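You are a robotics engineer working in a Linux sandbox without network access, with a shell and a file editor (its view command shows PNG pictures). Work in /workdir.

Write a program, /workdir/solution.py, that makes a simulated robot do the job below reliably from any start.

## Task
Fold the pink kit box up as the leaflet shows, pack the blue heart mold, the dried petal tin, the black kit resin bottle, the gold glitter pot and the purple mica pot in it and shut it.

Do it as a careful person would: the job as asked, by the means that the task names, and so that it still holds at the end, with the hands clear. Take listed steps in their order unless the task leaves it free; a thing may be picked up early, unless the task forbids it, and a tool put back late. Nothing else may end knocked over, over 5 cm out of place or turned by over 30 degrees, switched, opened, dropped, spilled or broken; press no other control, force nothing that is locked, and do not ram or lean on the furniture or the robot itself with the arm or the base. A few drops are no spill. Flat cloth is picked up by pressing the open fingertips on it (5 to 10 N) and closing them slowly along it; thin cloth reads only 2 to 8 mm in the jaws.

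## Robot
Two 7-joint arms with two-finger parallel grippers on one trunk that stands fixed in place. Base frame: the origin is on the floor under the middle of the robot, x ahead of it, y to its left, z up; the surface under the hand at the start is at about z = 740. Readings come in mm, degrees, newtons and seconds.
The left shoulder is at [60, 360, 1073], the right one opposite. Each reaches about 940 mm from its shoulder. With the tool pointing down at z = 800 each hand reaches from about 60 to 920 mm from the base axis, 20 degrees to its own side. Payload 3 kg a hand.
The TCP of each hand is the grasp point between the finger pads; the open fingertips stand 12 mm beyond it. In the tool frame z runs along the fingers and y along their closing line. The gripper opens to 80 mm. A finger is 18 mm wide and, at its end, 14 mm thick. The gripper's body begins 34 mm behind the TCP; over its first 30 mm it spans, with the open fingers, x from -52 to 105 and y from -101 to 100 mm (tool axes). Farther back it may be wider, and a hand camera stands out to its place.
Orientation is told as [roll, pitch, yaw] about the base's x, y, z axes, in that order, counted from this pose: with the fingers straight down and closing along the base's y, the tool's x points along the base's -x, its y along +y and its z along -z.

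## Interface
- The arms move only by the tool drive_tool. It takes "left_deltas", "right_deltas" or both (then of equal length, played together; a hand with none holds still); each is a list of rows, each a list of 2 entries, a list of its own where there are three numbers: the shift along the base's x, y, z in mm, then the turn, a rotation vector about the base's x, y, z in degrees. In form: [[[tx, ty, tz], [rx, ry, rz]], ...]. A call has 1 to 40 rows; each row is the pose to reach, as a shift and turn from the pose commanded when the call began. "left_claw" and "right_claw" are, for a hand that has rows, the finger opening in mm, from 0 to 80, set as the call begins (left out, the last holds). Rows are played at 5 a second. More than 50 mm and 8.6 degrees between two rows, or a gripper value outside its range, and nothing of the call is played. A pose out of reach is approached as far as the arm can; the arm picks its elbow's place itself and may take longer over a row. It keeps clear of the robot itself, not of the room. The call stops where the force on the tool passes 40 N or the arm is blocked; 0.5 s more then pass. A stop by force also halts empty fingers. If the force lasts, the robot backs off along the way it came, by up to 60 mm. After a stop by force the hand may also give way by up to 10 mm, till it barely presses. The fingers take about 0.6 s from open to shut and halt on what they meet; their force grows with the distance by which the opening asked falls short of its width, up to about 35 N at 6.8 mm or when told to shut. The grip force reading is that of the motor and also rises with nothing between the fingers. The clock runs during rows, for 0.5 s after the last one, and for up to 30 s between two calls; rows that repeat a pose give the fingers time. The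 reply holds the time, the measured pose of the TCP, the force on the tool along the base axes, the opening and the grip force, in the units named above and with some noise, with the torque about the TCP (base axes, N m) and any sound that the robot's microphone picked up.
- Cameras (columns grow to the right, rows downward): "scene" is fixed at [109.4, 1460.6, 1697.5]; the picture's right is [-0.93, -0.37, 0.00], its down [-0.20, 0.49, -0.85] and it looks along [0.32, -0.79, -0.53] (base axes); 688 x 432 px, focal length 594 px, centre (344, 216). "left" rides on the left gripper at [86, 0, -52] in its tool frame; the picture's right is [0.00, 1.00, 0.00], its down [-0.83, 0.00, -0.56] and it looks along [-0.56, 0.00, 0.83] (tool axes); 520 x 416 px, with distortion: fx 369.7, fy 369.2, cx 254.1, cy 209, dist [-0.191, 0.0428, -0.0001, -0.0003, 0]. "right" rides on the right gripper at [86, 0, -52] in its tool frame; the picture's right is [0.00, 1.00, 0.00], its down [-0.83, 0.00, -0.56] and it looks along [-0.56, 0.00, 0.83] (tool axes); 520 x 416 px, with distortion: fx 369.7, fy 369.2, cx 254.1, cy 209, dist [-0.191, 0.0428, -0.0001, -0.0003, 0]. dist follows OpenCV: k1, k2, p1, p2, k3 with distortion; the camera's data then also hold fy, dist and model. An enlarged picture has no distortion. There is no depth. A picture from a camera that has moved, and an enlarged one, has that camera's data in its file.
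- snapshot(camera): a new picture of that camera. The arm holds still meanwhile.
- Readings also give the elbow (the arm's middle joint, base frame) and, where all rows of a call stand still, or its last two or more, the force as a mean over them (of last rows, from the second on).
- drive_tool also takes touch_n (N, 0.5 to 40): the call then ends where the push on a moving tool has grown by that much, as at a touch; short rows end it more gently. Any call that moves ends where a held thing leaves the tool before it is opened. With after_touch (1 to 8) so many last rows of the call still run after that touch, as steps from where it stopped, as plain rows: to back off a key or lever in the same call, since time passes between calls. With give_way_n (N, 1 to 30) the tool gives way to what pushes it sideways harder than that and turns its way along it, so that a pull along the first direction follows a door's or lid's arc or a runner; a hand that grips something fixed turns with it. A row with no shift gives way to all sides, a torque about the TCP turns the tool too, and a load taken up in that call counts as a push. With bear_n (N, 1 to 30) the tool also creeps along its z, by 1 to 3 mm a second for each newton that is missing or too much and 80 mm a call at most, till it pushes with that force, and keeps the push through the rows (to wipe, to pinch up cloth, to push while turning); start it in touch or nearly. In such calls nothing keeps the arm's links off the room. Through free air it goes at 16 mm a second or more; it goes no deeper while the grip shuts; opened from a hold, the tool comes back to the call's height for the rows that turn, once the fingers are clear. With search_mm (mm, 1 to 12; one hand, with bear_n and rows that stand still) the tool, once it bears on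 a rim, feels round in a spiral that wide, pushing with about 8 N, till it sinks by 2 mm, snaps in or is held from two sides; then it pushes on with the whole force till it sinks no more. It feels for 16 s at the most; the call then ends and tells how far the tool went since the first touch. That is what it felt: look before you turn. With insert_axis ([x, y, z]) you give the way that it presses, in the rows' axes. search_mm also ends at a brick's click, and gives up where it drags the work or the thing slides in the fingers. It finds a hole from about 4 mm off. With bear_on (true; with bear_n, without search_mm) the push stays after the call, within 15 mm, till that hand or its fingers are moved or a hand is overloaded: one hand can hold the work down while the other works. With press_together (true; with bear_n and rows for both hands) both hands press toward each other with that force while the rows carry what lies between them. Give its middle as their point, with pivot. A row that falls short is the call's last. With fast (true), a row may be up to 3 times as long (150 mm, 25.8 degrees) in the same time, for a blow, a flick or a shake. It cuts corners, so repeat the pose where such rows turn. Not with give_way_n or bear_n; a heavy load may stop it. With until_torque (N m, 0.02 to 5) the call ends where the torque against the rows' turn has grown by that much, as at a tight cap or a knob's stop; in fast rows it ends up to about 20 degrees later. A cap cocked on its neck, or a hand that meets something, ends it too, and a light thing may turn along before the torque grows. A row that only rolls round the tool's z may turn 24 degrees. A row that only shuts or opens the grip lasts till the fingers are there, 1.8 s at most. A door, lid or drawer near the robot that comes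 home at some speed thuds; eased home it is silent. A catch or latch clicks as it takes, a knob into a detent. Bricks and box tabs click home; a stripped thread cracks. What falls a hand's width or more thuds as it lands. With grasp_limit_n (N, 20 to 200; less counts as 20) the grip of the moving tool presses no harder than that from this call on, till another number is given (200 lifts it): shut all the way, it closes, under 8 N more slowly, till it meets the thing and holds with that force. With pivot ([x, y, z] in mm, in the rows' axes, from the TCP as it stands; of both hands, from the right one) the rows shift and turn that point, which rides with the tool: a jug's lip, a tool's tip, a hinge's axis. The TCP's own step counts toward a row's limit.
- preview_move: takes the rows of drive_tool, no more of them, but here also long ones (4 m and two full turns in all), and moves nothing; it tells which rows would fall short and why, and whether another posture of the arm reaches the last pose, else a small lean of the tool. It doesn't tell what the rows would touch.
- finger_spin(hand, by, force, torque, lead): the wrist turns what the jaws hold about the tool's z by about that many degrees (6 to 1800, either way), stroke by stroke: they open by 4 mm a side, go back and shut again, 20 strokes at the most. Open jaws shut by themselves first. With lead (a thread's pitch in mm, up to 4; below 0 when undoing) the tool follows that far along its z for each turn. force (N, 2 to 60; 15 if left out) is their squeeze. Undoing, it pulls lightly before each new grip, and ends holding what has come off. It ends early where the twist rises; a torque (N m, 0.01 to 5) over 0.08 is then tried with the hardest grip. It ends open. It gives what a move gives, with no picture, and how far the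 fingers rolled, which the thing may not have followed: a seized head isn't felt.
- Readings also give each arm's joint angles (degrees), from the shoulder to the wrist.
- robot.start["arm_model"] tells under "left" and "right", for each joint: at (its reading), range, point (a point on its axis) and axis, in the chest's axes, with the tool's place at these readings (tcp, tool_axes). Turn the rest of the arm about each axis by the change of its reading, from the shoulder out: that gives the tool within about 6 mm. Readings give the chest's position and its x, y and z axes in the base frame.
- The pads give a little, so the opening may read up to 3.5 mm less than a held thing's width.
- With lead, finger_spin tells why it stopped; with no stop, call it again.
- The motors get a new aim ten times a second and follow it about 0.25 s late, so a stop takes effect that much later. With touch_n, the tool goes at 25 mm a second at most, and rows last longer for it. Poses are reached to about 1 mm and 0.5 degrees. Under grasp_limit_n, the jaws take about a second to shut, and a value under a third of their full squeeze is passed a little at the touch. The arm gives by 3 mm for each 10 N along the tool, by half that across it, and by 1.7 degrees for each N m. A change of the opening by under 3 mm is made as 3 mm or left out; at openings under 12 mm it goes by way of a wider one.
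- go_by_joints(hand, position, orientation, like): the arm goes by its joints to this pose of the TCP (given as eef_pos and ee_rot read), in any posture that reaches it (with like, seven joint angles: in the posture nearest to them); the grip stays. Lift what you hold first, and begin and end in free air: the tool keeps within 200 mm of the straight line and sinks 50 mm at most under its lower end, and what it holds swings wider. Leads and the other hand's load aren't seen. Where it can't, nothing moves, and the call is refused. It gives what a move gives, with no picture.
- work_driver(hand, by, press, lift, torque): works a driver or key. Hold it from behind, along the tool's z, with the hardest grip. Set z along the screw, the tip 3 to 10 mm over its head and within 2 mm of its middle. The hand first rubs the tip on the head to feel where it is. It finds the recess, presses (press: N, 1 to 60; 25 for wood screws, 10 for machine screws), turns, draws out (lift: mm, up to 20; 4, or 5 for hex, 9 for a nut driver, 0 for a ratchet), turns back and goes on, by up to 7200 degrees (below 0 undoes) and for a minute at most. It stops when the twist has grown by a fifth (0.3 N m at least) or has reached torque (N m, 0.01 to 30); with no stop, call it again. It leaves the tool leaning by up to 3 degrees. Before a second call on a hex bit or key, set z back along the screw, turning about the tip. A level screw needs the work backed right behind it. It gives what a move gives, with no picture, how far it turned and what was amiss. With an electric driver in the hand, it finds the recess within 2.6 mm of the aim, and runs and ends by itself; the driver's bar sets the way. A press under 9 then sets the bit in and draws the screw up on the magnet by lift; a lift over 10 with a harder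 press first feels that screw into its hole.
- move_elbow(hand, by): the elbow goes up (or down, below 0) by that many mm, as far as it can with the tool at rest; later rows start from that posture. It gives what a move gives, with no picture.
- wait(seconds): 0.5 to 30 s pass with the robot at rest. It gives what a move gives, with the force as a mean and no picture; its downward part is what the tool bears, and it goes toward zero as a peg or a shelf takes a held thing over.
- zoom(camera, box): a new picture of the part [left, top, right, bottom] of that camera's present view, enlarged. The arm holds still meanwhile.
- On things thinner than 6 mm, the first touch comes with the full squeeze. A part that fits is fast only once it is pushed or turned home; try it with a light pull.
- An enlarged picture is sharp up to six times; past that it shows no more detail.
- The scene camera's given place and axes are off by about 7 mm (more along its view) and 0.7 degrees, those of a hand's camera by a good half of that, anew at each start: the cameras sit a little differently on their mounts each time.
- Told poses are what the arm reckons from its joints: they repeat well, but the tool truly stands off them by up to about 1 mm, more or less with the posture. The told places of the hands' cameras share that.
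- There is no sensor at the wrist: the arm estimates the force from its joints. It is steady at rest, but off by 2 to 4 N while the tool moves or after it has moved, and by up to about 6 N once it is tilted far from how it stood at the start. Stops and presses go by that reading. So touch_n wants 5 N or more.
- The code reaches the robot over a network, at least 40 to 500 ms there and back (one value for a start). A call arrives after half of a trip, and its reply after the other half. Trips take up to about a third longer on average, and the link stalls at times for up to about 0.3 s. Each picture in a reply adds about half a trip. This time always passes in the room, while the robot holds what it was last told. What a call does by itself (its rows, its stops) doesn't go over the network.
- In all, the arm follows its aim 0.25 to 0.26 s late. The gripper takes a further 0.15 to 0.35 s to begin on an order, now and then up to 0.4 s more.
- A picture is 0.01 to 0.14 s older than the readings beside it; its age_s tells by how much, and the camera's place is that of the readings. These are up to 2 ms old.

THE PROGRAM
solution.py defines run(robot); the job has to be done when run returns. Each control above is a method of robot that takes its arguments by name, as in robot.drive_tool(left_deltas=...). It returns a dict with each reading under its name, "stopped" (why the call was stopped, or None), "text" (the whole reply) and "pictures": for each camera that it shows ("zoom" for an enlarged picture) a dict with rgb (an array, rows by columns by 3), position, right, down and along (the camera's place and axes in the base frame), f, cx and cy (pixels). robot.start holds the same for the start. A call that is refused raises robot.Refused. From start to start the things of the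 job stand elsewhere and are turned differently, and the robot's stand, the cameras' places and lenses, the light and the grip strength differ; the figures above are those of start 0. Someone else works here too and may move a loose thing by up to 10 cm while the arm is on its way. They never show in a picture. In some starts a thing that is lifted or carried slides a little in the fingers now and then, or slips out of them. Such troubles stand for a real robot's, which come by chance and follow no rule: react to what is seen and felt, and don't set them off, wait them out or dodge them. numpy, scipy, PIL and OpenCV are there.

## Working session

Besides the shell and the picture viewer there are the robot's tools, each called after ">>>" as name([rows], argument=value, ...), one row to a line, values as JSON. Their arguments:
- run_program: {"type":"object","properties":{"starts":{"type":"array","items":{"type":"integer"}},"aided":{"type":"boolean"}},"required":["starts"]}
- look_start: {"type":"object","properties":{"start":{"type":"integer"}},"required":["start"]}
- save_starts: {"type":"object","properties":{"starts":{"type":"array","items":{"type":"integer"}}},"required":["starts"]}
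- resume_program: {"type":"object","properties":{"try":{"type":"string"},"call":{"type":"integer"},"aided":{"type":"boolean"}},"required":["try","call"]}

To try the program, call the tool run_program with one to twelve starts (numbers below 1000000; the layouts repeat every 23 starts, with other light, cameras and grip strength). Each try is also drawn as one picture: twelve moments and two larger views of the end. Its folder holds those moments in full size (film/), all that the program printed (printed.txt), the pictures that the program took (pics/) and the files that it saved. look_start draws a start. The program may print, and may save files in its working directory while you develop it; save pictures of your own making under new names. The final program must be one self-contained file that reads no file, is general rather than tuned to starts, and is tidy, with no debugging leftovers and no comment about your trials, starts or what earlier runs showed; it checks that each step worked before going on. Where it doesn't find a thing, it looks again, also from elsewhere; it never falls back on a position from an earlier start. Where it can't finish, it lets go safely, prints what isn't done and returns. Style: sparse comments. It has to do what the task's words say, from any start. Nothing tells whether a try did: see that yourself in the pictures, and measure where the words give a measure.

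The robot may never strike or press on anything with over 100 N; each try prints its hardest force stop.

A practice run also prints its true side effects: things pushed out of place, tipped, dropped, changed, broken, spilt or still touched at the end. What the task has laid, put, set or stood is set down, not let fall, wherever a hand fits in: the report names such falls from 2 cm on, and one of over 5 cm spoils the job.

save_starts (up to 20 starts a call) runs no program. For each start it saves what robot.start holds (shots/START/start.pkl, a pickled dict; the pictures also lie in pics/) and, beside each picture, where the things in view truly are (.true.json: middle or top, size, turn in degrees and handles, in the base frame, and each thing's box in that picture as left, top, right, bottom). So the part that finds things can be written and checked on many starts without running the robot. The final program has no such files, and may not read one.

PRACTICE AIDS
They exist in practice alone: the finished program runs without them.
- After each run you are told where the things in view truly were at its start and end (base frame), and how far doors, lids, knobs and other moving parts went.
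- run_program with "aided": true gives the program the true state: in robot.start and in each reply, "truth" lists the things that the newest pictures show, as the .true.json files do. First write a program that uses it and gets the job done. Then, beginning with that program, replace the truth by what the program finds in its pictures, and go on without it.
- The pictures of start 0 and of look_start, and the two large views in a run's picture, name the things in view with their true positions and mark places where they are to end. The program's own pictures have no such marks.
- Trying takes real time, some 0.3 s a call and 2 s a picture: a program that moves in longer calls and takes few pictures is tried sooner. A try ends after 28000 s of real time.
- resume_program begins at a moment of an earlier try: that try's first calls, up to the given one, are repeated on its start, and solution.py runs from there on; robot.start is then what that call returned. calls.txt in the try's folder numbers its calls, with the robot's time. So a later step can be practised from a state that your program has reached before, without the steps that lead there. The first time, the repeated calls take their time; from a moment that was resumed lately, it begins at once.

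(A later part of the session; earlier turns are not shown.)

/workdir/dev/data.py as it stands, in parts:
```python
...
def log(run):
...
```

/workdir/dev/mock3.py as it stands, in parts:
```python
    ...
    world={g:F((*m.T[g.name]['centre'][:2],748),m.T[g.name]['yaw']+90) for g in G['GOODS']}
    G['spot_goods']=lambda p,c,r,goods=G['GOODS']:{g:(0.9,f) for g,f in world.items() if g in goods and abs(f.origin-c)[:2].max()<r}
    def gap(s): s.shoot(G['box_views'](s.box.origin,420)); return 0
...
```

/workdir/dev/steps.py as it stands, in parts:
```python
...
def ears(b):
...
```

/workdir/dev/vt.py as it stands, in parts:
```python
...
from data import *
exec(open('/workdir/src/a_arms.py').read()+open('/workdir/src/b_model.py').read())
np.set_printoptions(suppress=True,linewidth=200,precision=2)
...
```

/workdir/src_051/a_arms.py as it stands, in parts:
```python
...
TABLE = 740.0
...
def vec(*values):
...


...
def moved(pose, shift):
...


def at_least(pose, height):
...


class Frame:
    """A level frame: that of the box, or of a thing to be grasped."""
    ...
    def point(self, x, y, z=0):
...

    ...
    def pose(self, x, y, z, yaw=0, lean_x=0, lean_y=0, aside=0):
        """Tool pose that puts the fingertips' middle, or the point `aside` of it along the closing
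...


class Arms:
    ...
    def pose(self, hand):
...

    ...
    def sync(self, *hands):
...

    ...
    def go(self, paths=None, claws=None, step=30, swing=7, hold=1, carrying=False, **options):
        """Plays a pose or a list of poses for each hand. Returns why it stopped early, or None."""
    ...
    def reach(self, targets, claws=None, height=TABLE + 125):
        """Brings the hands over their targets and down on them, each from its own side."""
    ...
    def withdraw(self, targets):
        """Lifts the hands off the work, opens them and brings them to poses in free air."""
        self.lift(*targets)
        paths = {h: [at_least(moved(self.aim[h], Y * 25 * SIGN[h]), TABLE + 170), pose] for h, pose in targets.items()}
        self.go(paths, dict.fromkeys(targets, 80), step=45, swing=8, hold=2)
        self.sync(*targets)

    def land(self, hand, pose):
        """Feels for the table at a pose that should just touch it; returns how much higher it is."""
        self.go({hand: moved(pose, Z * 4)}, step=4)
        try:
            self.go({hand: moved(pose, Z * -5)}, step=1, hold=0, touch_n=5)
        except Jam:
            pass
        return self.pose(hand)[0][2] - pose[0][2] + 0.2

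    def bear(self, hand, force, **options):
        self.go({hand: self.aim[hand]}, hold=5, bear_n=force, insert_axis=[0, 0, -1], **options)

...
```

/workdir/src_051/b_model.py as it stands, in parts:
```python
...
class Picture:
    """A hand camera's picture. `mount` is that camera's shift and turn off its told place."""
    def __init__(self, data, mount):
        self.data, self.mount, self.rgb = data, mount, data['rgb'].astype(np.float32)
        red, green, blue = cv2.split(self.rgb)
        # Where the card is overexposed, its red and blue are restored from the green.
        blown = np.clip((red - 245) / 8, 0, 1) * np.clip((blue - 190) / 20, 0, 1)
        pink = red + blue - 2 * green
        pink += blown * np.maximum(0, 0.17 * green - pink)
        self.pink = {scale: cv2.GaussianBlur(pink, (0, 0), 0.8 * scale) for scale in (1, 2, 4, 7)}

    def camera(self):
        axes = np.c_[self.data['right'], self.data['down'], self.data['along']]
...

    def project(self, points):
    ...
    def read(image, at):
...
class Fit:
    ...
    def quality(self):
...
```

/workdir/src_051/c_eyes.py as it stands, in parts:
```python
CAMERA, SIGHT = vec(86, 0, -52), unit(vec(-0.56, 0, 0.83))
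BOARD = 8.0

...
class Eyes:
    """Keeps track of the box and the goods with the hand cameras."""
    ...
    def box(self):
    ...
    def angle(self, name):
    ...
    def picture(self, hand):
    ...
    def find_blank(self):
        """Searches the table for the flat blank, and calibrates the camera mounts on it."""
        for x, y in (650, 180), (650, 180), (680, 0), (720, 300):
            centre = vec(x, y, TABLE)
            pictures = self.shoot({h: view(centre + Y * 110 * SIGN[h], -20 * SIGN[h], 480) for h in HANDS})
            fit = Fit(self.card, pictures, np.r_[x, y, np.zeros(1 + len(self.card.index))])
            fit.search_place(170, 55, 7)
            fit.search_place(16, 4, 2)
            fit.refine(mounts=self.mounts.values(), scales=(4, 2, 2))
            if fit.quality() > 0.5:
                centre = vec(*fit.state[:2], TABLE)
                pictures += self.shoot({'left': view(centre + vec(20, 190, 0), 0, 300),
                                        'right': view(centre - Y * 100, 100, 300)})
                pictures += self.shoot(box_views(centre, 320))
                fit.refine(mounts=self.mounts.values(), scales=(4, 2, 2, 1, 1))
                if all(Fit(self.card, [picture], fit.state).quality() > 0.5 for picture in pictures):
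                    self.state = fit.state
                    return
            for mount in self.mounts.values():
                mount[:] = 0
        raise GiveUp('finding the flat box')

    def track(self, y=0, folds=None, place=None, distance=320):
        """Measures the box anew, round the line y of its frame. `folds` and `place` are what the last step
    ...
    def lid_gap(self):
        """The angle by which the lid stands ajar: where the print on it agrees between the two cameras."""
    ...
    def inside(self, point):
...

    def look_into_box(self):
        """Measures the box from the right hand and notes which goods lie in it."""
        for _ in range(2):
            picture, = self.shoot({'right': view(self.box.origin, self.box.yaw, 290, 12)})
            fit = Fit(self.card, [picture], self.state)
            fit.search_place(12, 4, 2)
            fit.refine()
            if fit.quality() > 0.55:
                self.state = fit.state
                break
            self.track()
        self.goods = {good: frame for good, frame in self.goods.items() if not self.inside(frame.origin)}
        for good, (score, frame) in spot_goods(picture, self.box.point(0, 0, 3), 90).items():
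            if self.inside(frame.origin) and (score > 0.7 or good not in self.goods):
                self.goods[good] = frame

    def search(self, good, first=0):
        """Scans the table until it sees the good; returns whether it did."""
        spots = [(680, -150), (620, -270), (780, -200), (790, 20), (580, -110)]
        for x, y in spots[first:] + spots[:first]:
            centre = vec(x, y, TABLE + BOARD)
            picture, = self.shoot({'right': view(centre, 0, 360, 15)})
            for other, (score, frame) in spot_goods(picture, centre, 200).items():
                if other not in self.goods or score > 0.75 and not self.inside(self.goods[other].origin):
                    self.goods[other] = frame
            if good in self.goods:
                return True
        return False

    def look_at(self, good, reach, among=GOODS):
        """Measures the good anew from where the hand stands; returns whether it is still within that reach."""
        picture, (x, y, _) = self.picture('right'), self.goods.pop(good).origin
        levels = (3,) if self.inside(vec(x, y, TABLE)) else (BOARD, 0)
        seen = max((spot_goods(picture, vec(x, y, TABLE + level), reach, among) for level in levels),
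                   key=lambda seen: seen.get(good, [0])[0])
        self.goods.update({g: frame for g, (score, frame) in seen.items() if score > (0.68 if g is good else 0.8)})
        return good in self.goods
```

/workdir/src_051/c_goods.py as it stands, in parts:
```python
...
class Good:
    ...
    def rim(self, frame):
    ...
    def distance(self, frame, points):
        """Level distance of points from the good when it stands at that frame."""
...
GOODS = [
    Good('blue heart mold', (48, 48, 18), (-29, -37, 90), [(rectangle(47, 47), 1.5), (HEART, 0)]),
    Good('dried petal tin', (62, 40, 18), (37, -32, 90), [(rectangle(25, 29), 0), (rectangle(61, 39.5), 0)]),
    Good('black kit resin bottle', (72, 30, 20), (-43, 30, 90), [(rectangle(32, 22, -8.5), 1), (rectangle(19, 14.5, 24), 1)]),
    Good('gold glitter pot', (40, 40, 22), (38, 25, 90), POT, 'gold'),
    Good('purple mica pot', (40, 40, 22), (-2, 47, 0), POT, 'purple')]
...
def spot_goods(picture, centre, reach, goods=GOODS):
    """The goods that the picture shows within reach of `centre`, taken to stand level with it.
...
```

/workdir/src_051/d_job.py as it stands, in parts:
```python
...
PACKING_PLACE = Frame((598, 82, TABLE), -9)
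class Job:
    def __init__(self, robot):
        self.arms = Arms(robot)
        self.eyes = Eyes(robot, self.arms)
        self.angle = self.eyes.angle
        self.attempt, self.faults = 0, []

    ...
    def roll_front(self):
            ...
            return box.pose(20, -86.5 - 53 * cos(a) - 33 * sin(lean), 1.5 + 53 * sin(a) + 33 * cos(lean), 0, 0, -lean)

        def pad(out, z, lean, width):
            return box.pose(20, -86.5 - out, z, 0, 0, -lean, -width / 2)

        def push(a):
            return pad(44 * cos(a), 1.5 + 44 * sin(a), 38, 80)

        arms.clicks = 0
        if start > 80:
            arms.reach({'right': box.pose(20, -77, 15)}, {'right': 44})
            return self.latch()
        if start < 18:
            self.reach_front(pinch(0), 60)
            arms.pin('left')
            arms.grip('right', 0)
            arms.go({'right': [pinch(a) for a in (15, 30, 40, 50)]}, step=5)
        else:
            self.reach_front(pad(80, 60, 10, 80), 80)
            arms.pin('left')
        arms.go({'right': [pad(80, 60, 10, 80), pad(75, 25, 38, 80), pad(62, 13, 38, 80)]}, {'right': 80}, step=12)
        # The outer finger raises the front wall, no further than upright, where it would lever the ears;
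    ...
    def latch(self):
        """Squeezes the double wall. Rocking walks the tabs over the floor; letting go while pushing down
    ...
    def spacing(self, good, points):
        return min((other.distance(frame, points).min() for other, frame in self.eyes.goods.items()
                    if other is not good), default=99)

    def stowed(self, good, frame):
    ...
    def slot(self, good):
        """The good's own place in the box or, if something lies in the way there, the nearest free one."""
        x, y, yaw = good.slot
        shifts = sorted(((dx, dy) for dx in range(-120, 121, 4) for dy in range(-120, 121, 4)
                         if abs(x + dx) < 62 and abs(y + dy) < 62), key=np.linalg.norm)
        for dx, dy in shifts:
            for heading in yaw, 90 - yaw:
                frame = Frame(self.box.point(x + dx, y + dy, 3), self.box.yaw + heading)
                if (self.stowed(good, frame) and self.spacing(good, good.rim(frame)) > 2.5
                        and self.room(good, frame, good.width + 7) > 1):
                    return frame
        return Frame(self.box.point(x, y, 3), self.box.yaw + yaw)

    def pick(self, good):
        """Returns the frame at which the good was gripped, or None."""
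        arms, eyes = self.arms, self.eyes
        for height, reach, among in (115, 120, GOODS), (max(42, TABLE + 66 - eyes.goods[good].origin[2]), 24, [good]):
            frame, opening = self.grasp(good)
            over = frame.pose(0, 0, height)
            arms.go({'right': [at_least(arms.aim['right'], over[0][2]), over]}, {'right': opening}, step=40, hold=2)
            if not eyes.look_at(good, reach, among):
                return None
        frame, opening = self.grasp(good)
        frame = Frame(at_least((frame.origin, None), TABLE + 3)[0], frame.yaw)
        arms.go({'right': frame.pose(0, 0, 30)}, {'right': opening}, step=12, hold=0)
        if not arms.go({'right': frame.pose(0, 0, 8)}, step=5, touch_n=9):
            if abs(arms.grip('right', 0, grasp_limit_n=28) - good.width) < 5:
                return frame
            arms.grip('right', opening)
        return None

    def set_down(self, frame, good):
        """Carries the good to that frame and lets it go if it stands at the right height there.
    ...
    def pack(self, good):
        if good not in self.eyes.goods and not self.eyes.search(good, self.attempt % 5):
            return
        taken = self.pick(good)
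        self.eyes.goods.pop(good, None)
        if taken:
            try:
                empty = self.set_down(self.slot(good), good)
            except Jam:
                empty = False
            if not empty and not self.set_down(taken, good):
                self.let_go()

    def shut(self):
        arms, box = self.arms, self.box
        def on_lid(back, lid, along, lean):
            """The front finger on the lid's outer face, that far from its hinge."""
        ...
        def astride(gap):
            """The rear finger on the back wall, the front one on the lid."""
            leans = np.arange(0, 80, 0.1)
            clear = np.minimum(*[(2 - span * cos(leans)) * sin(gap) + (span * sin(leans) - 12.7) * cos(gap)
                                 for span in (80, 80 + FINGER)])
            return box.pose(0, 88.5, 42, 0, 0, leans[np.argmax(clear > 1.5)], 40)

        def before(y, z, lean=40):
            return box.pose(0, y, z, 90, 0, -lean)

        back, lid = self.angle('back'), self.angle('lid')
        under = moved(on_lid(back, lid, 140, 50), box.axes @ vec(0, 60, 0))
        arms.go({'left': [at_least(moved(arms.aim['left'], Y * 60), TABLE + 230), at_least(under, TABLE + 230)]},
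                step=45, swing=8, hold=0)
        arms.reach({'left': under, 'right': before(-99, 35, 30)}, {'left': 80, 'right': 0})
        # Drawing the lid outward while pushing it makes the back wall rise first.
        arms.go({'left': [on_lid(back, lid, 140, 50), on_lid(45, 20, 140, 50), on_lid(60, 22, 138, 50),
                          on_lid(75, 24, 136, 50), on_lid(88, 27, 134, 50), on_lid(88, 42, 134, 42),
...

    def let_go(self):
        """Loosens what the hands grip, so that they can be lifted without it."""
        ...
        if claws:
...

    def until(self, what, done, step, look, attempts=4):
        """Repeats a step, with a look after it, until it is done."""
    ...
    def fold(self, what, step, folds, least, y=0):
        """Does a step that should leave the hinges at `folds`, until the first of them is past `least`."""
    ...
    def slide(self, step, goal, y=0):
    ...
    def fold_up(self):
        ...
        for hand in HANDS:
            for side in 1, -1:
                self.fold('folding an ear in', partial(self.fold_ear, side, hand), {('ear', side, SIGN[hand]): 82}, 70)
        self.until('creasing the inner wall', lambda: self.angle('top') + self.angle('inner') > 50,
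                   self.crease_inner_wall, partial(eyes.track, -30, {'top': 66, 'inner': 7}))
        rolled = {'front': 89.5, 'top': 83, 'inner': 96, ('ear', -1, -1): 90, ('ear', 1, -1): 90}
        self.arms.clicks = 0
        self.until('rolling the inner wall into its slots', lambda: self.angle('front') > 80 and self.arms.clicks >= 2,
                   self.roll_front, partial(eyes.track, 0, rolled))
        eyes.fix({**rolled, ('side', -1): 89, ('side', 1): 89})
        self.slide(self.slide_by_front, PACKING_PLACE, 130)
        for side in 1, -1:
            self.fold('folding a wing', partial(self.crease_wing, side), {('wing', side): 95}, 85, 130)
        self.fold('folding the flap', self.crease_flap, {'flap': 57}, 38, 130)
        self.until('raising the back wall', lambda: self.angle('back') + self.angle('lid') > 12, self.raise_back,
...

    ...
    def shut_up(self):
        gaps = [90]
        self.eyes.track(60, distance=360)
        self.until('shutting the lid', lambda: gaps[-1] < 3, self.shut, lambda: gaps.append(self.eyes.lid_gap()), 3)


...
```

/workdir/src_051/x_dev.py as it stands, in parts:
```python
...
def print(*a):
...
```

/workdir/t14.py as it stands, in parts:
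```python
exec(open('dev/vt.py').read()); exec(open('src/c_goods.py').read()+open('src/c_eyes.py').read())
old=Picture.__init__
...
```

```bash
cd /workdir; python3 - <<'EOF'
def sub(p,old,new,n=1):
    s=open(p).read(); assert s.count(old)>=1,(p,old); open(p,'w').write(s.replace(old,new) if n==0 else s.replace(old,new,n))
sub('src/b_model.py','''        # Where the card is overexposed, its red and blue are restored from the green.
        blown = np.clip((red - 245) / 8, 0, 1) * np.clip((blue - 190) / 20, 0, 1)
        pink = red + blue - 2 * green
        pink += blown * np.maximum(0, 0.17 * green - pink)
''','''        pink = red + blue - 2 * green
        # Overexposure and glare make the card pale, but leave it brighter than the table.
        blown = np.clip((red - 245) / 8, 0, 1) * np.clip((blue - 190) / 20, 0, 1)
        pink += blown * np.maximum(0, 0.17 * green - pink) + 0.2 * np.clip(blue - 130, 0, 70)
''')
sub('src/c_eyes.py','''        picture, (x, y, _) = self.picture('right'), self.goods.pop(good).origin
        levels = (3,) if self.inside(vec(x, y, TABLE)) else (BOARD, 0)
        seen = max((spot_goods(picture, vec(x, y, TABLE + level), reach, among) for level in levels),
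                   key=lambda seen: seen.get(good, [0])[0])
        self.goods.update({g: frame for g, (score, frame) in seen.items() if score > (0.68 if g is good else 0.8)})
        return good in self.goods
''','''        seen = self.spot(self.picture('right'), self.goods.pop(good).origin, reach, among)
        self.goods.update({g: frame for g, (score, frame) in seen.items() if score > (0.68 if g is good else 0.8)})
        return good in self.goods
''')
sub('src/c_eyes.py','''    def look_into_box(self):''','''    def level(self, picture, good, frame):
        """The height of what the good stands on: the box's floor, the grey board or the brown table."""
        if self.inside(frame.origin):
            return TABLE + FLOOR
        ring = (good.rim(frame) - frame.origin) * 1.25
        before = frame.origin + ring[ring @ (picture.camera()[0] - frame.origin) > 0]
        red, _, blue = picture.read(picture.rgb, picture.project(before)).T
        return TABLE + BOARD if np.percentile(red / (blue + 1), 30) < 1.45 else TABLE

    def spot(self, picture, centre, reach, among=GOODS):
        seen = spot_goods(picture, centre, reach, among)
        for good, (score, frame) in list(seen.items()):
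            level, eye = self.level(picture, good, frame), picture.camera()[0] - Z * good.height
            if level != centre[2]:
                foot = frame.origin + (frame.origin - eye) * (level - centre[2]) / (centre[2] - eye[2])
                seen[good] = spot_goods(picture, vec(*foot[:2], level), 6, [good]).get(good, seen[good])
        return seen

    def look_into_box(self):''')
sub('src/c_eyes.py','BOARD = 8.0','BOARD, FLOOR = 8.0, 3.0  # thickness of the goods\' board and of the box\'s floor')
sub('src/c_eyes.py','spot_goods(picture, self.box.point(0, 0, 3), 90)','spot_goods(picture, self.box.point(0, 0, FLOOR), 90)')
sub('src/c_eyes.py','in spot_goods(picture, centre, 200).items()','in self.spot(picture, centre, 200).items()')
sub('src/c_eyes.py','.quality() > 0.5 for picture in pictures','.quality() > 0.45 for picture in pictures')
sub('src/a_arms.py','''        self.go(paths, dict.fromkeys(targets, 80), step=45, swing=8, hold=2)
        self.sync(*targets)
''','''        self.go(paths, dict.fromkeys(targets, 80), step=45, swing=8, hold=2)
        for hand in targets:
            self.untwist(hand)
        self.sync(*targets)

    def untwist(self, hand):
        """Over many moves the first and third joints wind up against each other; this unwinds them."""
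        joints = list(self.last[hand + '_joint angles'])
        if abs(joints[2]) > 55:
            joints[0], joints[2], joints[4] = joints[0] + joints[2], 0, 0
            with suppress(self.robot.Refused):
                self.last = self.robot.go_by_joints(hand=hand, position=self.last[hand + '_eef_pos'],
                                                    orientation=self.last[hand + '_ee_rot'], like=joints)
''')
J='src/d_job.py'
s=open(J).read()
a=s.index("        back, lid = self.angle('back'), self.angle('lid')\n        under"); b=s.index("    def let_go(self):")
s=s[:a]+'''        if self.gap < 25:
            arms.reach({'left': astride(self.gap + 8)}, {'left': 80})
        else:
            back, lid = self.angle('back'), self.angle('lid')
            under = moved(on_lid(back, lid, 140, 50), box.axes @ vec(0, 60, 0))
            arms.go({'left': [at_least(moved(arms.aim['left'], Y * 60), TABLE + 230), at_least(under, TABLE + 230)]},
                    step=45, swing=8, hold=0)
            arms.reach({'left': under, 'right': before(-99, 35, 30)}, {'left': 80, 'right': 0})
            # The back wall has to stand before the lid comes down, or the wings land on the ears. So the
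            # finger draws the lid outward as it raises it, and then pushes it over from near its hinge.
            arms.go({'left': [on_lid(back, lid, 140, 50), on_lid(45, 20, 140, 50), on_lid(60, 22, 138, 50),
                              on_lid(80, 26, 135, 48)]}, step=10, swing=4, hold=0)
            arms.go({'left': [on_lid(78, 28, 95, 44), on_lid(78, 28, 55, 42)]}, step=10, swing=4, hold=0)
            arms.go({'left': on_lid(86, 38, 58, 42)}, step=6, swing=3, hold=0)
            arms.go({'left': [on_lid(88, 47, 62, 46), astride(37)]}, step=5, swing=3)
            arms.go({'right': [before(-130, 60), before(-135, 105)]})
            arms.go({'left': [astride(28), astride(19)]}, step=6, swing=3)
            arms.go({'right': [before(-105, 98), before(-95, 87), before(-85, 78), before(-76, 72)]}, step=5, hold=2)
            arms.go({'left': astride(11)}, step=4, swing=2)
            arms.go({'right': [before(-100, 80), before(-150, 130)]}, step=15)
        arms.go({'left': [astride(5), astride(-1)]}, step=3, swing=2, hold=2)
        arms.go({'left': moved(astride(10), box.axes @ vec(0, 10, 10))}, step=20, hold=0)

    def check_lid(self):
        self.gap = self.eyes.lid_gap()
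        if self.gap >= 25:
            self.eyes.track(60, {'back': 35, 'lid': 35, 'flap': 54}, distance=380)

'''+s[b:]
open(J,'w').write(s)
sub(J,'''        gaps = [90]
        self.eyes.track(60, distance=360)
        self.until('shutting the lid', lambda: gaps[-1] < 3, self.shut, lambda: gaps.append(self.eyes.lid_gap()), 3)
''','''        self.eyes.track(60, distance=360)
        self.until('shutting the lid', lambda: self.gap < 3, self.shut, self.check_lid)
''')
sub(J,"self.attempt, self.faults = 0, []","self.attempt, self.gap, self.blocked, self.faults = 0, 90, [], []")
sub(J,"        frame = Frame(at_least((frame.origin, None), TABLE + 3)[0], frame.yaw)\n","")
sub(J,"frame.pose(0, 0, 8)}, step=5, touch_n=9)","frame.pose(0, 0, 8)}, step=5, touch_n=9)")
sub(J,'''        return min((other.distance(frame, points).min() for other, frame in self.eyes.goods.items()
                    if other is not good), default=99)
''','''        others = [(other, frame) for other, frame in self.eyes.goods.items() if other is not good] + self.blocked
        return min((other.distance(frame, points).min() for other, frame in others), default=99)
''')
sub(J,'''            try:
                empty = self.set_down(self.slot(good), good)
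            except Jam:
                empty = False
            if not empty and not self.set_down(taken, good):
                self.let_go()
''','''            slot, empty = self.slot(good), False
            with suppress(Jam):
                empty = self.set_down(slot, good)
            if not empty:
                self.blocked += [(good, slot)] * self.attempt
                if not self.set_down(taken, good):
                    self.let_go()
''')
sub(J,"Frame(self.box.point(x + dx, y + dy, 3),","Frame(self.box.point(x + dx, y + dy, FLOOR),")
sub(J,"Frame(self.box.point(x, y, 3),","Frame(self.box.point(x, y, FLOOR),")
sub(J,'''        self.slide(self.slide_by_front, PACKING_PLACE, 130)
        for side in 1, -1:
            self.fold('folding a wing', partial(self.crease_wing, side), {('wing', side): 95}, 85, 130)
''','''        for side in 1, -1:
            self.slide(self.slide_by_front, PACKING_PLACE, 130)
            self.fold('folding a wing', partial(self.crease_wing, side), {('wing', side): 95}, 85, 130)
        self.slide(self.slide_by_front, PACKING_PLACE, 130)
''')
EOF
bash mk.sh a_arms.py b_model.py c_goods.py c_eyes.py d_job.py x_dev.py; sed -i "s/G\['spot_goods'\]=lambda/E.level=lambda s,p,g,f:743. if s.inside(f.origin) else 748.\n    G['spot_goods']=lambda/" dev/mock3.py; python3 dev/mock3.py 0 3 | cut -c1-200; cat > t15.py <<'EOF'
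exec(open('dev/vt.py').read()); exec(open('src/c_goods.py').read()+open('src/c_eyes.py').read())
for s in 4,8,10:
    L=log(f'051_start{s}'); E=Eyes(None,None); out=[]
    for e in L:
        if 'look_at' in e['where']:
            E.state=e['state']; p=Picture(e['pic'],e['mount']); cam=p.camera()[0]
            g=min(GOODS,key=lambda g:np.linalg.norm(e['truth'][g.name]['centre'][:2]-cam[:2]-(86,0))); t=e['truth'][g.name]
            for z in 740,748:
                r=E.spot(p,vec(*t['centre'][:2],z),24,[g])
                out.append(f"{r[g][1].origin[2]:.0f}:{np.linalg.norm(r[g][1].origin[:2]-t['centre'][:2]):.1f}" if g in r else '-')
    print(s,*out)
EOF
python3 t15.py
```

```text
4 748:1.0 748:0.7 748:0.8 748:1.0 748:1.1 748:1.0 748:0.7 748:0.5 748:1.2 748:1.1 748:2.9 748:2.9 748:1.0 748:1.1 748:1.0 748:1.1 748:1.1 748:1.1 748:0.4 748:0.5
8 748:1.6 748:1.1 748:1.3 748:1.1 748:0.7 748:0.7 748:1.4 748:1.1 748:0.6 748:0.7 748:1.5 748:1.4 748:2.3 748:2.2 748:1.7 748:2.1 748:1.6 748:1.8 748:0.7 748:0.5
10 748:0.5 748:0.7 748:0.4 748:0.7 748:0.9 748:1.1 748:1.0 748:1.0 748:1.4 748:1.4 748:2.0 748:2.5 748:0.8 748:0.7 748:1.8 748:1.8 748:2.0 748:1.8 748:1.7 748:1.6 748:0.7 748:0.7 748:0.7 748:1.5Traceback (most recent call last):
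  File "/workdir/dev/mock3.py", line 56, in <module>
    with contextlib.redirect_stdout(io.StringIO()): G['_run'](G['Spy'](m))
                                                    ~~~~~~~~~^^^^^^^^^^^^^
  File "solution.py", line 1143, in run
    job.pack_all()
    ~~~~~~~~~~~~^^
  File "solution.py", line 1129, in pack_all
    self.until(f'packing the {good.name}', partial(self.packed, good), partial(self.pack, good),
    ~~~~~~~~~~^^^^^^^^^^^^^^^^^^^^^^^^^^^^^^^^^^^^^^^^^^^^^^^^^^^^^^^^^^^^^^^^^^^^^^^^^^^^^^^^^^
               self.eyes.look_into_box, 2 if last_round else 5)
               ^^^^^^^^^^^^^^^^^^^^^^^^^^^^^^^^^^^^^^^^^^^^^^^^
  File "solution.py", line 1236, in until
    def dev_until(s,what,*a,**k): STEP[0]=what.split()[-1]; return _until(s,what,*a,**k)
                                                                   ~~~~~~^^^^^^^^^^^^^^^
  File "solution.py", line 1077, in until
    step()
    ~~~~^^
  File "solution.py", line 1002, in pack
    if good not in self.eyes.goods and not self.eyes.search(good, self.attempt % 5):
                                           ~~~~~~~~~~~~~~~~^^^^^^^^^^^^^^^^^^^^^^^^
  File "solution.py", line 1226, in wrapped
    t0=time.process_time(); r=inner(s,*a,**k); after(s,t0,r,*a); return r
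                              ~~~~~^^^^^^^^^^
  File "solution.py", line 719, in search
    for other, (score, frame) in self.spot(picture, centre, 200).items():
                                 ~~~~~~~~~^^^^^^^^^^^^^^^^^^^^^^
  File "solution.py", line 691, in spot
    level, eye = self.level(picture, good, frame), picture.camera()[0] - Z * good.height
                                                   ^^^^^^^^^^^^^^
AttributeError: 'NoneType' object has no attribute 'camera'
```

```bash
cd /workdir; python3 - <<'EOF'
def sub(p,old,new):
    s=open(p).read(); assert s.count(old)==1,(p,old); open(p,'w').write(s.replace(old,new))
J='src/d_job.py'
sub(J,'''        arms.clicks = 0
        if start > 80:
            arms.reach({'right': box.pose(20, -77, 15)}, {'right': 44})
            return self.latch()
''','''        if start > 80:
            arms.reach({'right': box.pose(20, -77, 15)}, {'right': 44})
            return self.latch()
        arms.clicks = 0
''')
sub(J,'''        self.arms.clicks = 0
        self.until('rolling the inner wall into its slots', lambda: self.angle('front') > 80 and self.arms.clicks >= 2,
                   self.roll_front, partial(eyes.track, 0, rolled))
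''','''        try:
            self.until('latching the inner wall', lambda: self.angle('front') > 80 and self.arms.clicks >= 2,
                       self.roll_front, partial(eyes.track, 0, rolled))
        except GiveUp as failure:
            if self.angle('front') < 80:
                raise
            self.faults.append(f'{failure}: it stands, but its tabs were not heard to click')
''')
EOF
bash mk.sh a_arms.py b_model.py c_goods.py c_eyes.py d_job.py x_dev.py; sed -i "s/E.level=lambda.*/E.spot=lambda s,p,c,r,a=G['GOODS']:G['spot_goods'](p,c,r,a)/" dev/mock3.py; python3 dev/mock3.py 0 3 | cut -c1-200
```

```text
0 rows 2071 []
   reach:181<fold_ear:808<fold_up:1108 ['in c141@8/12 p141 r590 x436', 'in c141@12/16 p150 r547 x402']
   fold_ear:813<fold_up:1108 ['in c59@22/23 p86 r414 x443', 'in c59@22/23 p70 r574 x408']
3 rows 2096 []
   reach:181<raise_side:786<fold_side:1097 ['wall c61@14/18 p80 r508 x446']
   land:210<crease:754<raise_side:788 ['wall c60@2/3 p80 r476 x447']
   land:212<crease:754<raise_side:788 ['wall c60@4/9 p81 r479 x447']
   crease:775<raise_side:788<fold_side:1097 ['wall c28@32/40 p51 r519 x446']
   reach:181<fold_ear:808<fold_up:1108 ['in c141@8/12 p141 r590 x436', 'in c141@12/16 p150 r547 x402']
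   fold_ear:813<fold_up:1108 ['in c59@22/23 p86 r414 x443', 'in c59@22/23 p70 r574 x408']
```

>>> run_program(starts=[24,25,26,30,32,11,14,16,38,42], aided=true)

```text
start 24: the program ran to its end; ended at 99 s after 53 calls; force stops 4, the hardest at 40 N; side effects: none; picture: runs/052_start24/film.png
truly, at the start (base frame, mm): pink kit box middle [666.0, 219.0, 741.0], turned -22.0 degrees; blue heart mold middle [776.0, -189.0, 757.0], turned -96.0 degrees; pink kit box inside top [667.0, 221.0, 743.0], turned -22.0 degrees; dried petal tin middle [646.0, -187.0, 757.0], turned -88.0 degrees; black kit resin bottle middle [772.0, -104.0, 758.0], turned -87.0 degrees; gold glitter pot middle [682.0, -102.0, 759.0], turned -81.0 degrees; purple mica pot middle [597.0, -107.0, 759.0], turned -99.0 degrees; pink kit box left side middle [557.0, 264.0, 741.0], turned to 0.0 degrees (shut 90.0, open 0.0); pink kit box left front ear middle [514.0, 160.0, 741.0], turned to -0.0 degrees (shut 90.0, open 0.0); pink kit box front wall middle [623.0, 114.0, 741.0], turned to -0.0 degrees (shut 90.0, open 0.0); pink kit box left back ear middle [600.0, 368.0, 741.0], turned to 0.0 degrees (shut 90.0, open 0.0); pink kit box wall top middle [612.0, 87.0, 741.0], turned to -0.0 degrees (shut 90.0, open 0.0); pink kit box back wall middle [709.0, 324.0, 741.0], turned to -0.0 degrees (shut 90.0, open 0.0); pink kit box inner wall middle [601.0, 59.0, 741.0], turned to -0.0 degrees (shut 90.0, open 0.0); pink kit box right side middle [776.0, 174.0, 741.0], turned to 0.0 degrees (shut 90.0, open 0.0); kit goods board middle [687.0, -145.0, 744.0], turned -91.0 degrees
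truly, at the end (base frame, mm): pink kit box middle [673.0, 180.0, 742.0], turned -25.0 degrees; blue heart mold middle [776.0, -189.0, 757.0], turned -96.0 degrees; pink kit box inside top [674.0, 181.0, 743.0], turned -25.0 degrees; dried petal tin middle [646.0, -187.0, 757.0], turned -88.0 degrees; black kit resin bottle middle [772.0, -104.0, 758.0], turned -87.0 degrees; gold glitter pot middle [682.0, -102.0, 759.0], turned -81.0 degrees; purple mica pot middle [597.0, -107.0, 759.0], turned -99.0 degrees; pink kit box wall top middle [612.0, 50.0, 742.0], turned to 0.0 degrees (shut 90.0, open 0.0); pink kit box inner wall middle [600.0, 24.0, 742.0], turned to 0.0 degrees (shut 90.0, open 0.0); pink kit box front wall middle [625.0, 77.0, 742.0], turned to 0.1 degrees (shut 90.0, open 0.0); pink kit box left lid wing middle [671.0, 429.0, 742.0], turned to 0.0 degrees (shut 90.0, open 0.0); pink kit box lid middle [767.0, 380.0, 741.0], turned to 0.0 degrees (shut 90.0, open 0.0); pink kit box left back ear middle [614.0, 332.0, 742.0], turned to 0.0 degrees (shut 90.0, open 0.0); pink kit box back wall middle [721.0, 282.0, 742.0], turned to -0.0 degrees (shut 90.0, open 0.0); pink kit box left front ear middle [519.0, 128.0, 742.0], turned to 0.0 degrees (shut 90.0, open 0.0); pink kit box right front ear middle [732.0, 28.0, 742.0], turned to 0.0 degrees (shut 90.0, open 0.0)
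truly, parts that move: pink kit box left side turns from 90 (shut) to 0 (open) degrees: 0 at the start, 0 to 0.1 on the way, 0.1 at the end; pink kit box left front ear turns from 90 (shut) to 0 (open) degrees: -0 at the start, -0 to 0.1 on the way, 0 at the end; pink kit box front wall turns from 90 (shut) to 0 (open) degrees: -0 at the start, -0 to 0.1 on the way, 0.1 at the end; pink kit box left back ear turns from 90 (shut) to 0 (open) degrees: 0 at the start, 0 to 0 on the way, 0 at the end; pink kit box wall top turns from 90 (shut) to 0 (open) degrees: -0 at the start, -0 to -0 on the way, 0 at the end; pink kit box back wall turns from 90 (shut) to 0 (open) degrees: -0 at the start, -0 to -0 on the way, -0 at the end; pink kit box inner wall turns from 90 (shut) to 0 (open) degrees: -0 at the start, -0 to -0 on the way, 0 at the end; pink kit box right side turns from 90 (shut) to 0 (open) degrees: 0 at the start, 0 to 0 on the way, 0 at the end
Stopped while raising a side wall: stopped in row 5 (right hand): the force on the tool passed its limit at 40 N (the readings are from after the stop); the commanded pose is now the measured one
Stopped while raising a side wall: stopped in row 6 (right hand): the force on the tool passed its limit at 40 N (the readings are from after the stop); the commanded pose is now the measured one
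Stopped while raising a side wall: stopped in row 5 (right hand): the force on the tool passed its limit at 40 N (the readings are from after the stop); the commanded pose is now the measured one
Stopped while raising a side wall: stopped in row 7 (right hand): the force on the tool passed its limit at 40 N (the readings are from after the stop); the commanded pose is now the measured one
Not done: raising a side wall, and all that follows it

start 25: the program ran to its end; ended at 684 s after 290 calls; force stops 1, the hardest at 47 N; side effects: none; picture: runs/052_start25/film.png
truly, at the start (base frame, mm): pink kit box middle [679.0, 169.0, 741.0], turned 17.0 degrees; blue heart mold middle [778.0, -195.0, 757.0], turned -102.0 degrees; pink kit box inside top [679.0, 171.0, 743.0], turned 17.0 degrees; dried petal tin middle [649.0, -179.0, 757.0], turned -94.0 degrees; black kit resin bottle middle [784.0, -111.0, 758.0], turned -93.0 degrees; gold glitter pot middle [694.0, -99.0, 759.0], turned -87.0 degrees; purple mica pot middle [609.0, -94.0, 759.0], turned -105.0 degrees; pink kit box back wall middle [646.0, 277.0, 741.0], turned to -0.0 degrees (shut 90.0, open 0.0); pink kit box lid middle [614.0, 381.0, 741.0], turned to 0.0 degrees (shut 90.0, open 0.0); pink kit box left back ear middle [533.0, 242.0, 741.0], turned to 0.0 degrees (shut 90.0, open 0.0); pink kit box left lid wing middle [510.0, 352.0, 741.0], turned to 0.0 degrees (shut 90.0, open 0.0); pink kit box right back ear middle [759.0, 311.0, 741.0], turned to 0.0 degrees (shut 90.0, open 0.0); pink kit box right lid wing middle [716.0, 416.0, 741.0], turned to 0.0 degrees (shut 90.0, open 0.0); pink kit box left side middle [566.0, 134.0, 741.0], turned to 0.0 degrees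 (shut 90.0, open 0.0); kit goods board middle [694.0, -141.0, 744.0], turned -97.0 degrees; pink kit box right side middle [792.0, 204.0, 741.0], turned to 0.0 degrees (shut 90.0, open 0.0)
truly, at the end (base frame, mm): pink kit box middle [599.0, 27.0, 741.0], turned -6.0 degrees; pink kit box wall top middle [591.0, -56.0, 795.0], turned to 87.3 degrees (shut 90.0, open 0.0); pink kit box lid flap middle [592.0, -49.0, 773.0], turned to 90.0 degrees (shut 90.0, open 0.0); pink kit box front wall middle [591.0, -59.0, 768.0], turned to 89.5 degrees (shut 90.0, open 0.0); pink kit box inner wall middle [591.0, -52.0, 769.0], turned to 91.9 degrees (shut 90.0, open 0.0); pink kit box back wall middle [608.0, 114.0, 768.0], turned to 89.7 degrees (shut 90.0, open 0.0); pink kit box left lid wing middle [513.0, 37.0, 774.0], turned to 91.8 degrees (shut 90.0, open 0.0); pink kit box left side middle [508.0, 36.0, 768.0], turned to 89.2 degrees (shut 90.0, open 0.0); pink kit box lid middle [600.0, 32.0, 795.0], turned to 90.1 degrees (shut 90.0, open 0.0); kit goods board middle [694.0, -161.0, 744.0], turned -96.0 degrees; pink kit box right side middle [691.0, 18.0, 768.0], turned to 89.2 degrees (shut 90.0, open 0.0)
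truly, parts that move: pink kit box back wall turns from 90 (shut) to 0 (open) degrees: -0 at the start, -0.4 to 90.5 on the way, 89.7 at the end; pink kit box lid turns from 90 (shut) to 0 (open) degrees: 0 at the start, -0.1 to 90.1 on the way, 90.1 at the end; pink kit box left back ear turns from 90 (shut) to 0 (open) degrees: 0 at the start, -74.4 to 158.5 on the way, 89.6 at the end; pink kit box left lid wing turns from 90 (shut) to 0 (open) degrees: 0 at the start, 0 to 172 on the way, 91.8 at the end; pink kit box right back ear turns from 90 (shut) to 0 (open) degrees: 0 at the start, -72 to 158.7 on the way, 89.6 at the end; pink kit box right lid wing turns from 90 (shut) to 0 (open) degrees: 0 at the start, 0 to 172 on the way, 93.3 at the end; pink kit box left side turns from 90 (shut) to 0 (open) degrees: 0 at the start, 0 to 159.9 on the way, 89.2 at the end; pink kit box right side turns from 90 (shut) to 0 (open) degrees: 0 at the start, 0 to 159 on the way, 89.2 at the end
Stopped while shutting the lid: stopped in row 6 (left hand): the force on the tool passed its limit at 47 N (the readings are from after the stop); the commanded pose is now the measured one

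start 26: the program ran to its end; ended at 612 s after 233 calls; force stops 0; side effects: none; picture: runs/052_start26/film.png
truly, at the start (base frame, mm): pink kit box middle [605.0, 142.0, 741.0], turned 5.0 degrees; blue heart mold middle [798.0, -180.0, 757.0], turned -86.0 degrees; pink kit box inside top [605.0, 144.0, 743.0], turned 5.0 degrees; dried petal tin middle [670.0, -201.0, 757.0], turned -78.0 degrees; black kit resin bottle middle [779.0, -97.0, 758.0], turned -77.0 degrees; gold glitter pot middle [691.0, -112.0, 759.0], turned -71.0 degrees; purple mica pot middle [608.0, -132.0, 759.0], turned -89.0 degrees; pink kit box back wall middle [595.0, 255.0, 741.0], turned to -0.0 degrees (shut 90.0, open 0.0); pink kit box right side middle [723.0, 153.0, 741.0], turned to 0.0 degrees (shut 90.0, open 0.0); pink kit box right back ear middle [712.0, 265.0, 741.0], turned to 0.0 degrees (shut 90.0, open 0.0); pink kit box left side middle [487.0, 131.0, 741.0], turned to -0.0 degrees (shut 90.0, open 0.0); pink kit box left back ear middle [477.0, 243.0, 741.0], turned to 0.0 degrees (shut 90.0, open 0.0); pink kit box front wall middle [616.0, 30.0, 741.0], turned to -0.0 degrees (shut 90.0, open 0.0); pink kit box lid middle [585.0, 363.0, 741.0], turned to 0.0 degrees (shut 90.0, open 0.0); pink kit box wall top middle [619.0, 0.0, 741.0], turned to -0.0 degrees (shut 90.0, open 0.0); pink kit box right front ear middle [733.0, 41.0, 741.0], turned to -0.0 degrees (shut 90.0, open 0.0)
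truly, at the end (base frame, mm): pink kit box middle [607.0, 89.0, 741.0], turned -3.0 degrees; blue heart mold middle [798.0, -180.0, 757.0], turned -86.0 degrees; pink kit box inside top [607.0, 91.0, 743.0], turned -3.0 degrees; dried petal tin middle [670.0, -201.0, 757.0], turned -78.0 degrees; black kit resin bottle middle [779.0, -97.0, 758.0], turned -77.0 degrees; gold glitter pot middle [691.0, -112.0, 759.0], turned -71.0 degrees; purple mica pot middle [610.0, -124.0, 759.0], turned -82.0 degrees; pink kit box inner wall middle [602.0, -6.0, 799.0], turned to 74.1 degrees (shut 90.0, open 0.0); pink kit box wall top middle [601.0, -31.0, 787.0], turned to 33.3 degrees (shut 90.0, open 0.0); pink kit box left front ear middle [540.0, 8.0, 768.0], turned to 86.9 degrees (shut 90.0, open 0.0); pink kit box front wall middle [602.0, -14.0, 762.0], turned to 51.7 degrees (shut 90.0, open 0.0); pink kit box lid middle [619.0, 310.0, 742.0], turned to -0.2 degrees (shut 90.0, open 0.0); pink kit box left side middle [515.0, 94.0, 768.0], turned to 89.4 degrees (shut 90.0, open 0.0); pink kit box right back ear middle [675.0, 174.0, 768.0], turned to 80.6 degrees (shut 90.0, open 0.0); pink kit box right front ear middle [665.0, 1.0, 768.0], turned to 86.8 degrees (shut 90.0, open 0.0); pink kit box right lid wing middle [726.0, 308.0, 742.0], turned to 0.4 degrees (shut 90.0, open 0.0)
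truly, parts that move: pink kit box back wall turns from 90 (shut) to 0 (open) degrees: -0 at the start, -2 to 0.9 on the way, -2 at the end; pink kit box right side turns from 90 (shut) to 0 (open) degrees: 0 at the start, 0 to 159.8 on the way, 89.4 at the end; pink kit box right back ear turns from 90 (shut) to 0 (open) degrees: 0 at the start, -74.9 to 156.2 on the way, 80.6 at the end; pink kit box left side turns from 90 (shut) to 0 (open) degrees: -0 at the start, -0 to 160.6 on the way, 89.4 at the end; pink kit box left back ear turns from 90 (shut) to 0 (open) degrees: 0 at the start, -76.9 to 157.2 on the way, 81 at the end; pink kit box front wall turns from 90 (shut) to 0 (open) degrees: -0 at the start, -0.2 to 90.6 on the way, 51.7 at the end; pink kit box lid turns from 90 (shut) to 0 (open) degrees: 0 at the start, -0.8 to 0.1 on the way, -0.2 at the end; pink kit box wall top turns from 90 (shut) to 0 (open) degrees: -0 at the start, -0 to 60 on the way, 33.3 at the end
Not done: latching the inner wall, and all that follows it

start 30: the program ran to its end; ended at 669 s after 285 calls; force stops 1, the hardest at 40 N; side effects: none; picture: runs/052_start30/film.png
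truly, at the start (base frame, mm): pink kit box middle [624.0, 202.0, 741.0], turned 15.0 degrees; blue heart mold middle [760.0, -177.0, 757.0], turned -88.0 degrees; pink kit box inside top [624.0, 204.0, 743.0], turned 15.0 degrees; dried petal tin middle [631.0, -192.0, 757.0], turned -80.0 degrees; black kit resin bottle middle [745.0, -93.0, 758.0], turned -79.0 degrees; gold glitter pot middle [656.0, -104.0, 759.0], turned -73.0 degrees; purple mica pot middle [572.0, -119.0, 759.0], turned -91.0 degrees; pink kit box right side middle [738.0, 233.0, 741.0], turned to -0.0 degrees (shut 90.0, open 0.0); pink kit box front wall middle [653.0, 93.0, 741.0], turned to -0.0 degrees (shut 90.0, open 0.0); pink kit box back wall middle [595.0, 312.0, 741.0], turned to -0.0 degrees (shut 90.0, open 0.0); pink kit box right front ear middle [767.0, 124.0, 741.0], turned to -0.0 degrees (shut 90.0, open 0.0); pink kit box wall top middle [661.0, 64.0, 741.0], turned to -0.0 degrees (shut 90.0, open 0.0); pink kit box right back ear middle [709.0, 342.0, 741.0], turned to 0.0 degrees (shut 90.0, open 0.0); pink kit box left side middle [510.0, 172.0, 741.0], turned to 0.0 degrees (shut 90.0, open 0.0); pink kit box inner wall middle [669.0, 36.0, 741.0], turned to -0.0 degrees (shut 90.0, open 0.0); pink kit box left front ear middle [539.0, 63.0, 741.0], turned to -0.0 degrees (shut 90.0, open 0.0)
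truly, at the end (base frame, mm): pink kit box middle [608.0, 86.0, 741.0], turned -9.0 degrees; pink kit box wall top middle [596.0, 3.0, 795.0], turned to 84.0 degrees (shut 90.0, open 0.0); pink kit box front wall middle [595.0, 0.0, 768.0], turned to 89.5 degrees (shut 90.0, open 0.0); pink kit box lid flap middle [597.0, 11.0, 771.0], turned to 87.1 degrees (shut 90.0, open 0.0); pink kit box inner wall middle [596.0, 7.0, 769.0], turned to 95.2 degrees (shut 90.0, open 0.0); pink kit box back wall middle [621.0, 172.0, 768.0], turned to 87.7 degrees (shut 90.0, open 0.0); pink kit box left lid wing middle [524.0, 102.0, 773.0], turned to 93.8 degrees (shut 90.0, open 0.0); pink kit box lid middle [609.0, 93.0, 794.0], turned to 92.6 degrees (shut 90.0, open 0.0); pink kit box left side middle [517.0, 99.0, 768.0], turned to 89.3 degrees (shut 90.0, open 0.0); kit goods board middle [665.0, -145.0, 744.0], turned -83.0 degrees; pink kit box right side middle [699.0, 72.0, 768.0], turned to 89.3 degrees (shut 90.0, open 0.0); kit box leaflet middle [997.0, 186.0, 873.0], turned -97.0 degrees
truly, parts that move: pink kit box right side turns from 90 (shut) to 0 (open) degrees: -0 at the start, -0 to 159.3 on the way, 89.3 at the end; pink kit box front wall turns from 90 (shut) to 0 (open) degrees: -0 at the start, -0 to 90.4 on the way, 89.5 at the end; pink kit box back wall turns from 90 (shut) to 0 (open) degrees: -0 at the start, -0.6 to 90.5 on the way, 87.7 at the end; pink kit box right front ear turns from 90 (shut) to 0 (open) degrees: -0 at the start, -72.5 to 156 on the way, 89.7 at the end; pink kit box wall top turns from 90 (shut) to 0 (open) degrees: -0 at the start, -0 to 133.2 on the way, 84 at the end; pink kit box right back ear turns from 90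 (shut) to 0 (open) degrees: 0 at the start, -72.5 to 156 on the way, 89.8 at the end; pink kit box left side turns from 90 (shut) to 0 (open) degrees: 0 at the start, 0 to 158.8 on the way, 89.3 at the end; pink kit box inner wall turns from 90 (shut) to 0 (open) degrees: -0 at the start, -0.8 to 111.9 on the way, 95.2 at the end
Stopped while folding a wing: stopped in row 3 (left hand): the force on the tool passed its limit at 40 N (the readings are from after the stop); the commanded pose is now the measured one

start 32: the program ran to its end; ended at 814 s after 336 calls; force stops 0; side effects: none; picture: runs/052_start32/film.png
truly, at the start (base frame, mm): pink kit box middle [670.0, 193.0, 741.0], turned 31.0 degrees; blue heart mold middle [800.0, -147.0, 757.0], turned -68.0 degrees; pink kit box inside top [669.0, 195.0, 743.0], turned 31.0 degrees; dried petal tin middle [685.0, -206.0, 757.0], turned -60.0 degrees; black kit resin bottle middle [757.0, -74.0, 758.0], turned -59.0 degrees; gold glitter pot middle [677.0, -115.0, 759.0], turned -53.0 degrees; purple mica pot middle [604.0, -159.0, 759.0], turned -71.0 degrees; pink kit box left back ear middle [511.0, 229.0, 741.0], turned to 0.0 degrees (shut 90.0, open 0.0); pink kit box left side middle [569.0, 133.0, 741.0], turned to 0.0 degrees (shut 90.0, open 0.0); pink kit box back wall middle [612.0, 291.0, 741.0], turned to -0.0 degrees (shut 90.0, open 0.0); kit goods board middle [700.0, -150.0, 744.0], turned -63.0 degrees; pink kit box left lid wing middle [463.0, 331.0, 741.0], turned to 0.0 degrees (shut 90.0, open 0.0); pink kit box lid middle [557.0, 383.0, 741.0], turned to -0.0 degrees (shut 90.0, open 0.0); pink kit box left front ear middle [627.0, 36.0, 741.0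], turned to -0.0 degrees (shut 90.0, open 0.0); pink kit box front wall middle [728.0, 96.0, 741.0], turned to -0.0 degrees (shut 90.0, open 0.0); pink kit box right back ear middle [714.0, 350.0, 741.0], turned to 0.0 degrees (shut 90.0, open 0.0)
truly, at the end (base frame, mm): pink kit box middle [601.0, 54.0, 741.0], turned -9.0 degrees; blue heart mold middle [567.0, 13.0, 752.0], turned 0.0 degrees; pink kit box inside top [601.0, 56.0, 743.0], turned -9.0 degrees; dried petal tin middle [632.0, 16.0, 752.0], turned -10.0 degrees; black kit resin bottle middle [535.0, 71.0, 753.0], turned 15.0 degrees; gold glitter pot middle [639.0, 76.0, 754.0], turned 38.0 degrees; purple mica pot middle [607.0, 105.0, 754.0], turned -88.0 degrees; pink kit box lid flap middle [609.0, 109.0, 947.0], turned to 44.0 degrees (shut 90.0, open 0.0); pink kit box wall top middle [588.0, -28.0, 795.0], turned to 85.7 degrees (shut 90.0, open 0.0); pink kit box left lid wing middle [531.0, 145.0, 856.0], turned to 101.0 degrees (shut 90.0, open 0.0); pink kit box lid middle [616.0, 152.0, 858.0], turned to 60.2 degrees (shut 90.0, open 0.0); pink kit box inner wall middle [588.0, -24.0, 769.0], turned to 93.5 degrees (shut 90.0, open 0.0); pink kit box front wall middle [587.0, -31.0, 768.0], turned to 89.5 degrees (shut 90.0, open 0.0); pink kit box left side middle [511.0, 69.0, 768.0], turned to 91.4 degrees (shut 90.0, open 0.0); pink kit box right lid wing middle [697.0, 118.0, 855.0], turned to 95.7 degrees (shut 90.0, open 0.0); pink kit box left back ear middle [553.0, 144.0, 767.0], turned to 93.7 degrees (shut 90.0, open 0.0)
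truly, parts that move: pink kit box left back ear turns from 90 (shut) to 0 (open) degrees: 0 at the start, -73.5 to 156.3 on the way, 93.7 at the end; pink kit box left side turns from 90 (shut) to 0 (open) degrees: 0 at the start, 0 to 159.7 on the way, 91.4 at the end; pink kit box back wall turns from 90 (shut) to 0 (open) degrees: -0 at the start, -0.3 to 84.9 on the way, 46.9 at the end; pink kit box left lid wing turns from 90 (shut) to 0 (open) degrees: 0 at the start, 0 to 172 on the way, 101 at the end; pink kit box lid turns from 90 (shut) to 0 (open) degrees: -0 at the start, -0.2 to 98.6 on the way, 60.2 at the end; pink kit box left front ear turns from 90 (shut) to 0 (open) degrees: -0 at the start, -73.6 to 157.6 on the way, 89.6 at the end; pink kit box front wall turns from 90 (shut) to 0 (open) degrees: -0 at the start, -0 to 90.5 on the way, 89.5 at the end; pink kit box right back ear turns from 90 (shut) to 0 (open) degrees: 0 at the start, -73 to 172 on the way, 169.9 at the end
Not done: shutting the lid, and all that follows it

start 11: the program ran to its end; ended at 665 s after 277 calls; force stops 0; side effects: none; picture: runs/052_start11/film.png
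truly, at the start (base frame, mm): pink kit box middle [636.0, 217.0, 741.0], turned 12.0 degrees; blue heart mold middle [779.0, -188.0, 757.0], turned -93.0 degrees; pink kit box inside top [636.0, 219.0, 743.0], turned 12.0 degrees; dried petal tin middle [649.0, -194.0, 757.0], turned -85.0 degrees; black kit resin bottle middle [771.0, -103.0, 758.0], turned -84.0 degrees; gold glitter pot middle [681.0, -107.0, 759.0], turned -78.0 degrees; purple mica pot middle [596.0, -117.0, 759.0], turned -96.0 degrees; pink kit box left side middle [520.0, 192.0, 741.0], turned to 0.0 degrees (shut 90.0, open 0.0); pink kit box front wall middle [660.0, 106.0, 741.0], turned to -0.0 degrees (shut 90.0, open 0.0); pink kit box back wall middle [612.0, 328.0, 741.0], turned to -0.0 degrees (shut 90.0, open 0.0); pink kit box left front ear middle [544.0, 82.0, 741.0], turned to -0.0 degrees (shut 90.0, open 0.0); pink kit box wall top middle [666.0, 77.0, 741.0], turned to -0.0 degrees (shut 90.0, open 0.0); pink kit box left back ear middle [497.0, 302.0, 741.0], turned to 0.0 degrees (shut 90.0, open 0.0); pink kit box right side middle [752.0, 242.0, 741.0], turned to 0.0 degrees (shut 90.0, open 0.0); pink kit box inner wall middle [672.0, 48.0, 741.0], turned to -0.0 degrees (shut 90.0, open 0.0); pink kit box right front ear middle [775.0, 132.0, 741.0], turned to -0.0 degrees (shut 90.0, open 0.0)
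truly, at the end (base frame, mm): pink kit box middle [608.0, 85.0, 741.0], turned -9.0 degrees; pink kit box wall top middle [595.0, 2.0, 795.0], turned to 84.1 degrees (shut 90.0, open 0.0); pink kit box front wall middle [595.0, -1.0, 768.0], turned to 89.5 degrees (shut 90.0, open 0.0); pink kit box lid flap middle [596.0, 11.0, 772.0], turned to 87.3 degrees (shut 90.0, open 0.0); pink kit box inner wall middle [596.0, 6.0, 769.0], turned to 95.1 degrees (shut 90.0, open 0.0); pink kit box back wall middle [621.0, 172.0, 768.0], turned to 87.6 degrees (shut 90.0, open 0.0); pink kit box left back ear middle [558.0, 177.0, 768.0], turned to 89.7 degrees (shut 90.0, open 0.0); pink kit box left lid wing middle [524.0, 101.0, 774.0], turned to 94.2 degrees (shut 90.0, open 0.0); pink kit box lid middle [609.0, 92.0, 794.0], turned to 92.5 degrees (shut 90.0, open 0.0); pink kit box left side middle [517.0, 99.0, 768.0], turned to 89.3 degrees (shut 90.0, open 0.0); kit goods board middle [688.0, -149.0, 744.0], turned -88.0 degrees; pink kit box right side middle [698.0, 71.0, 768.0], turned to 89.7 degrees (shut 90.0, open 0.0); kit box leaflet middle [1001.0, 208.0, 873.0], turned -75.0 degrees
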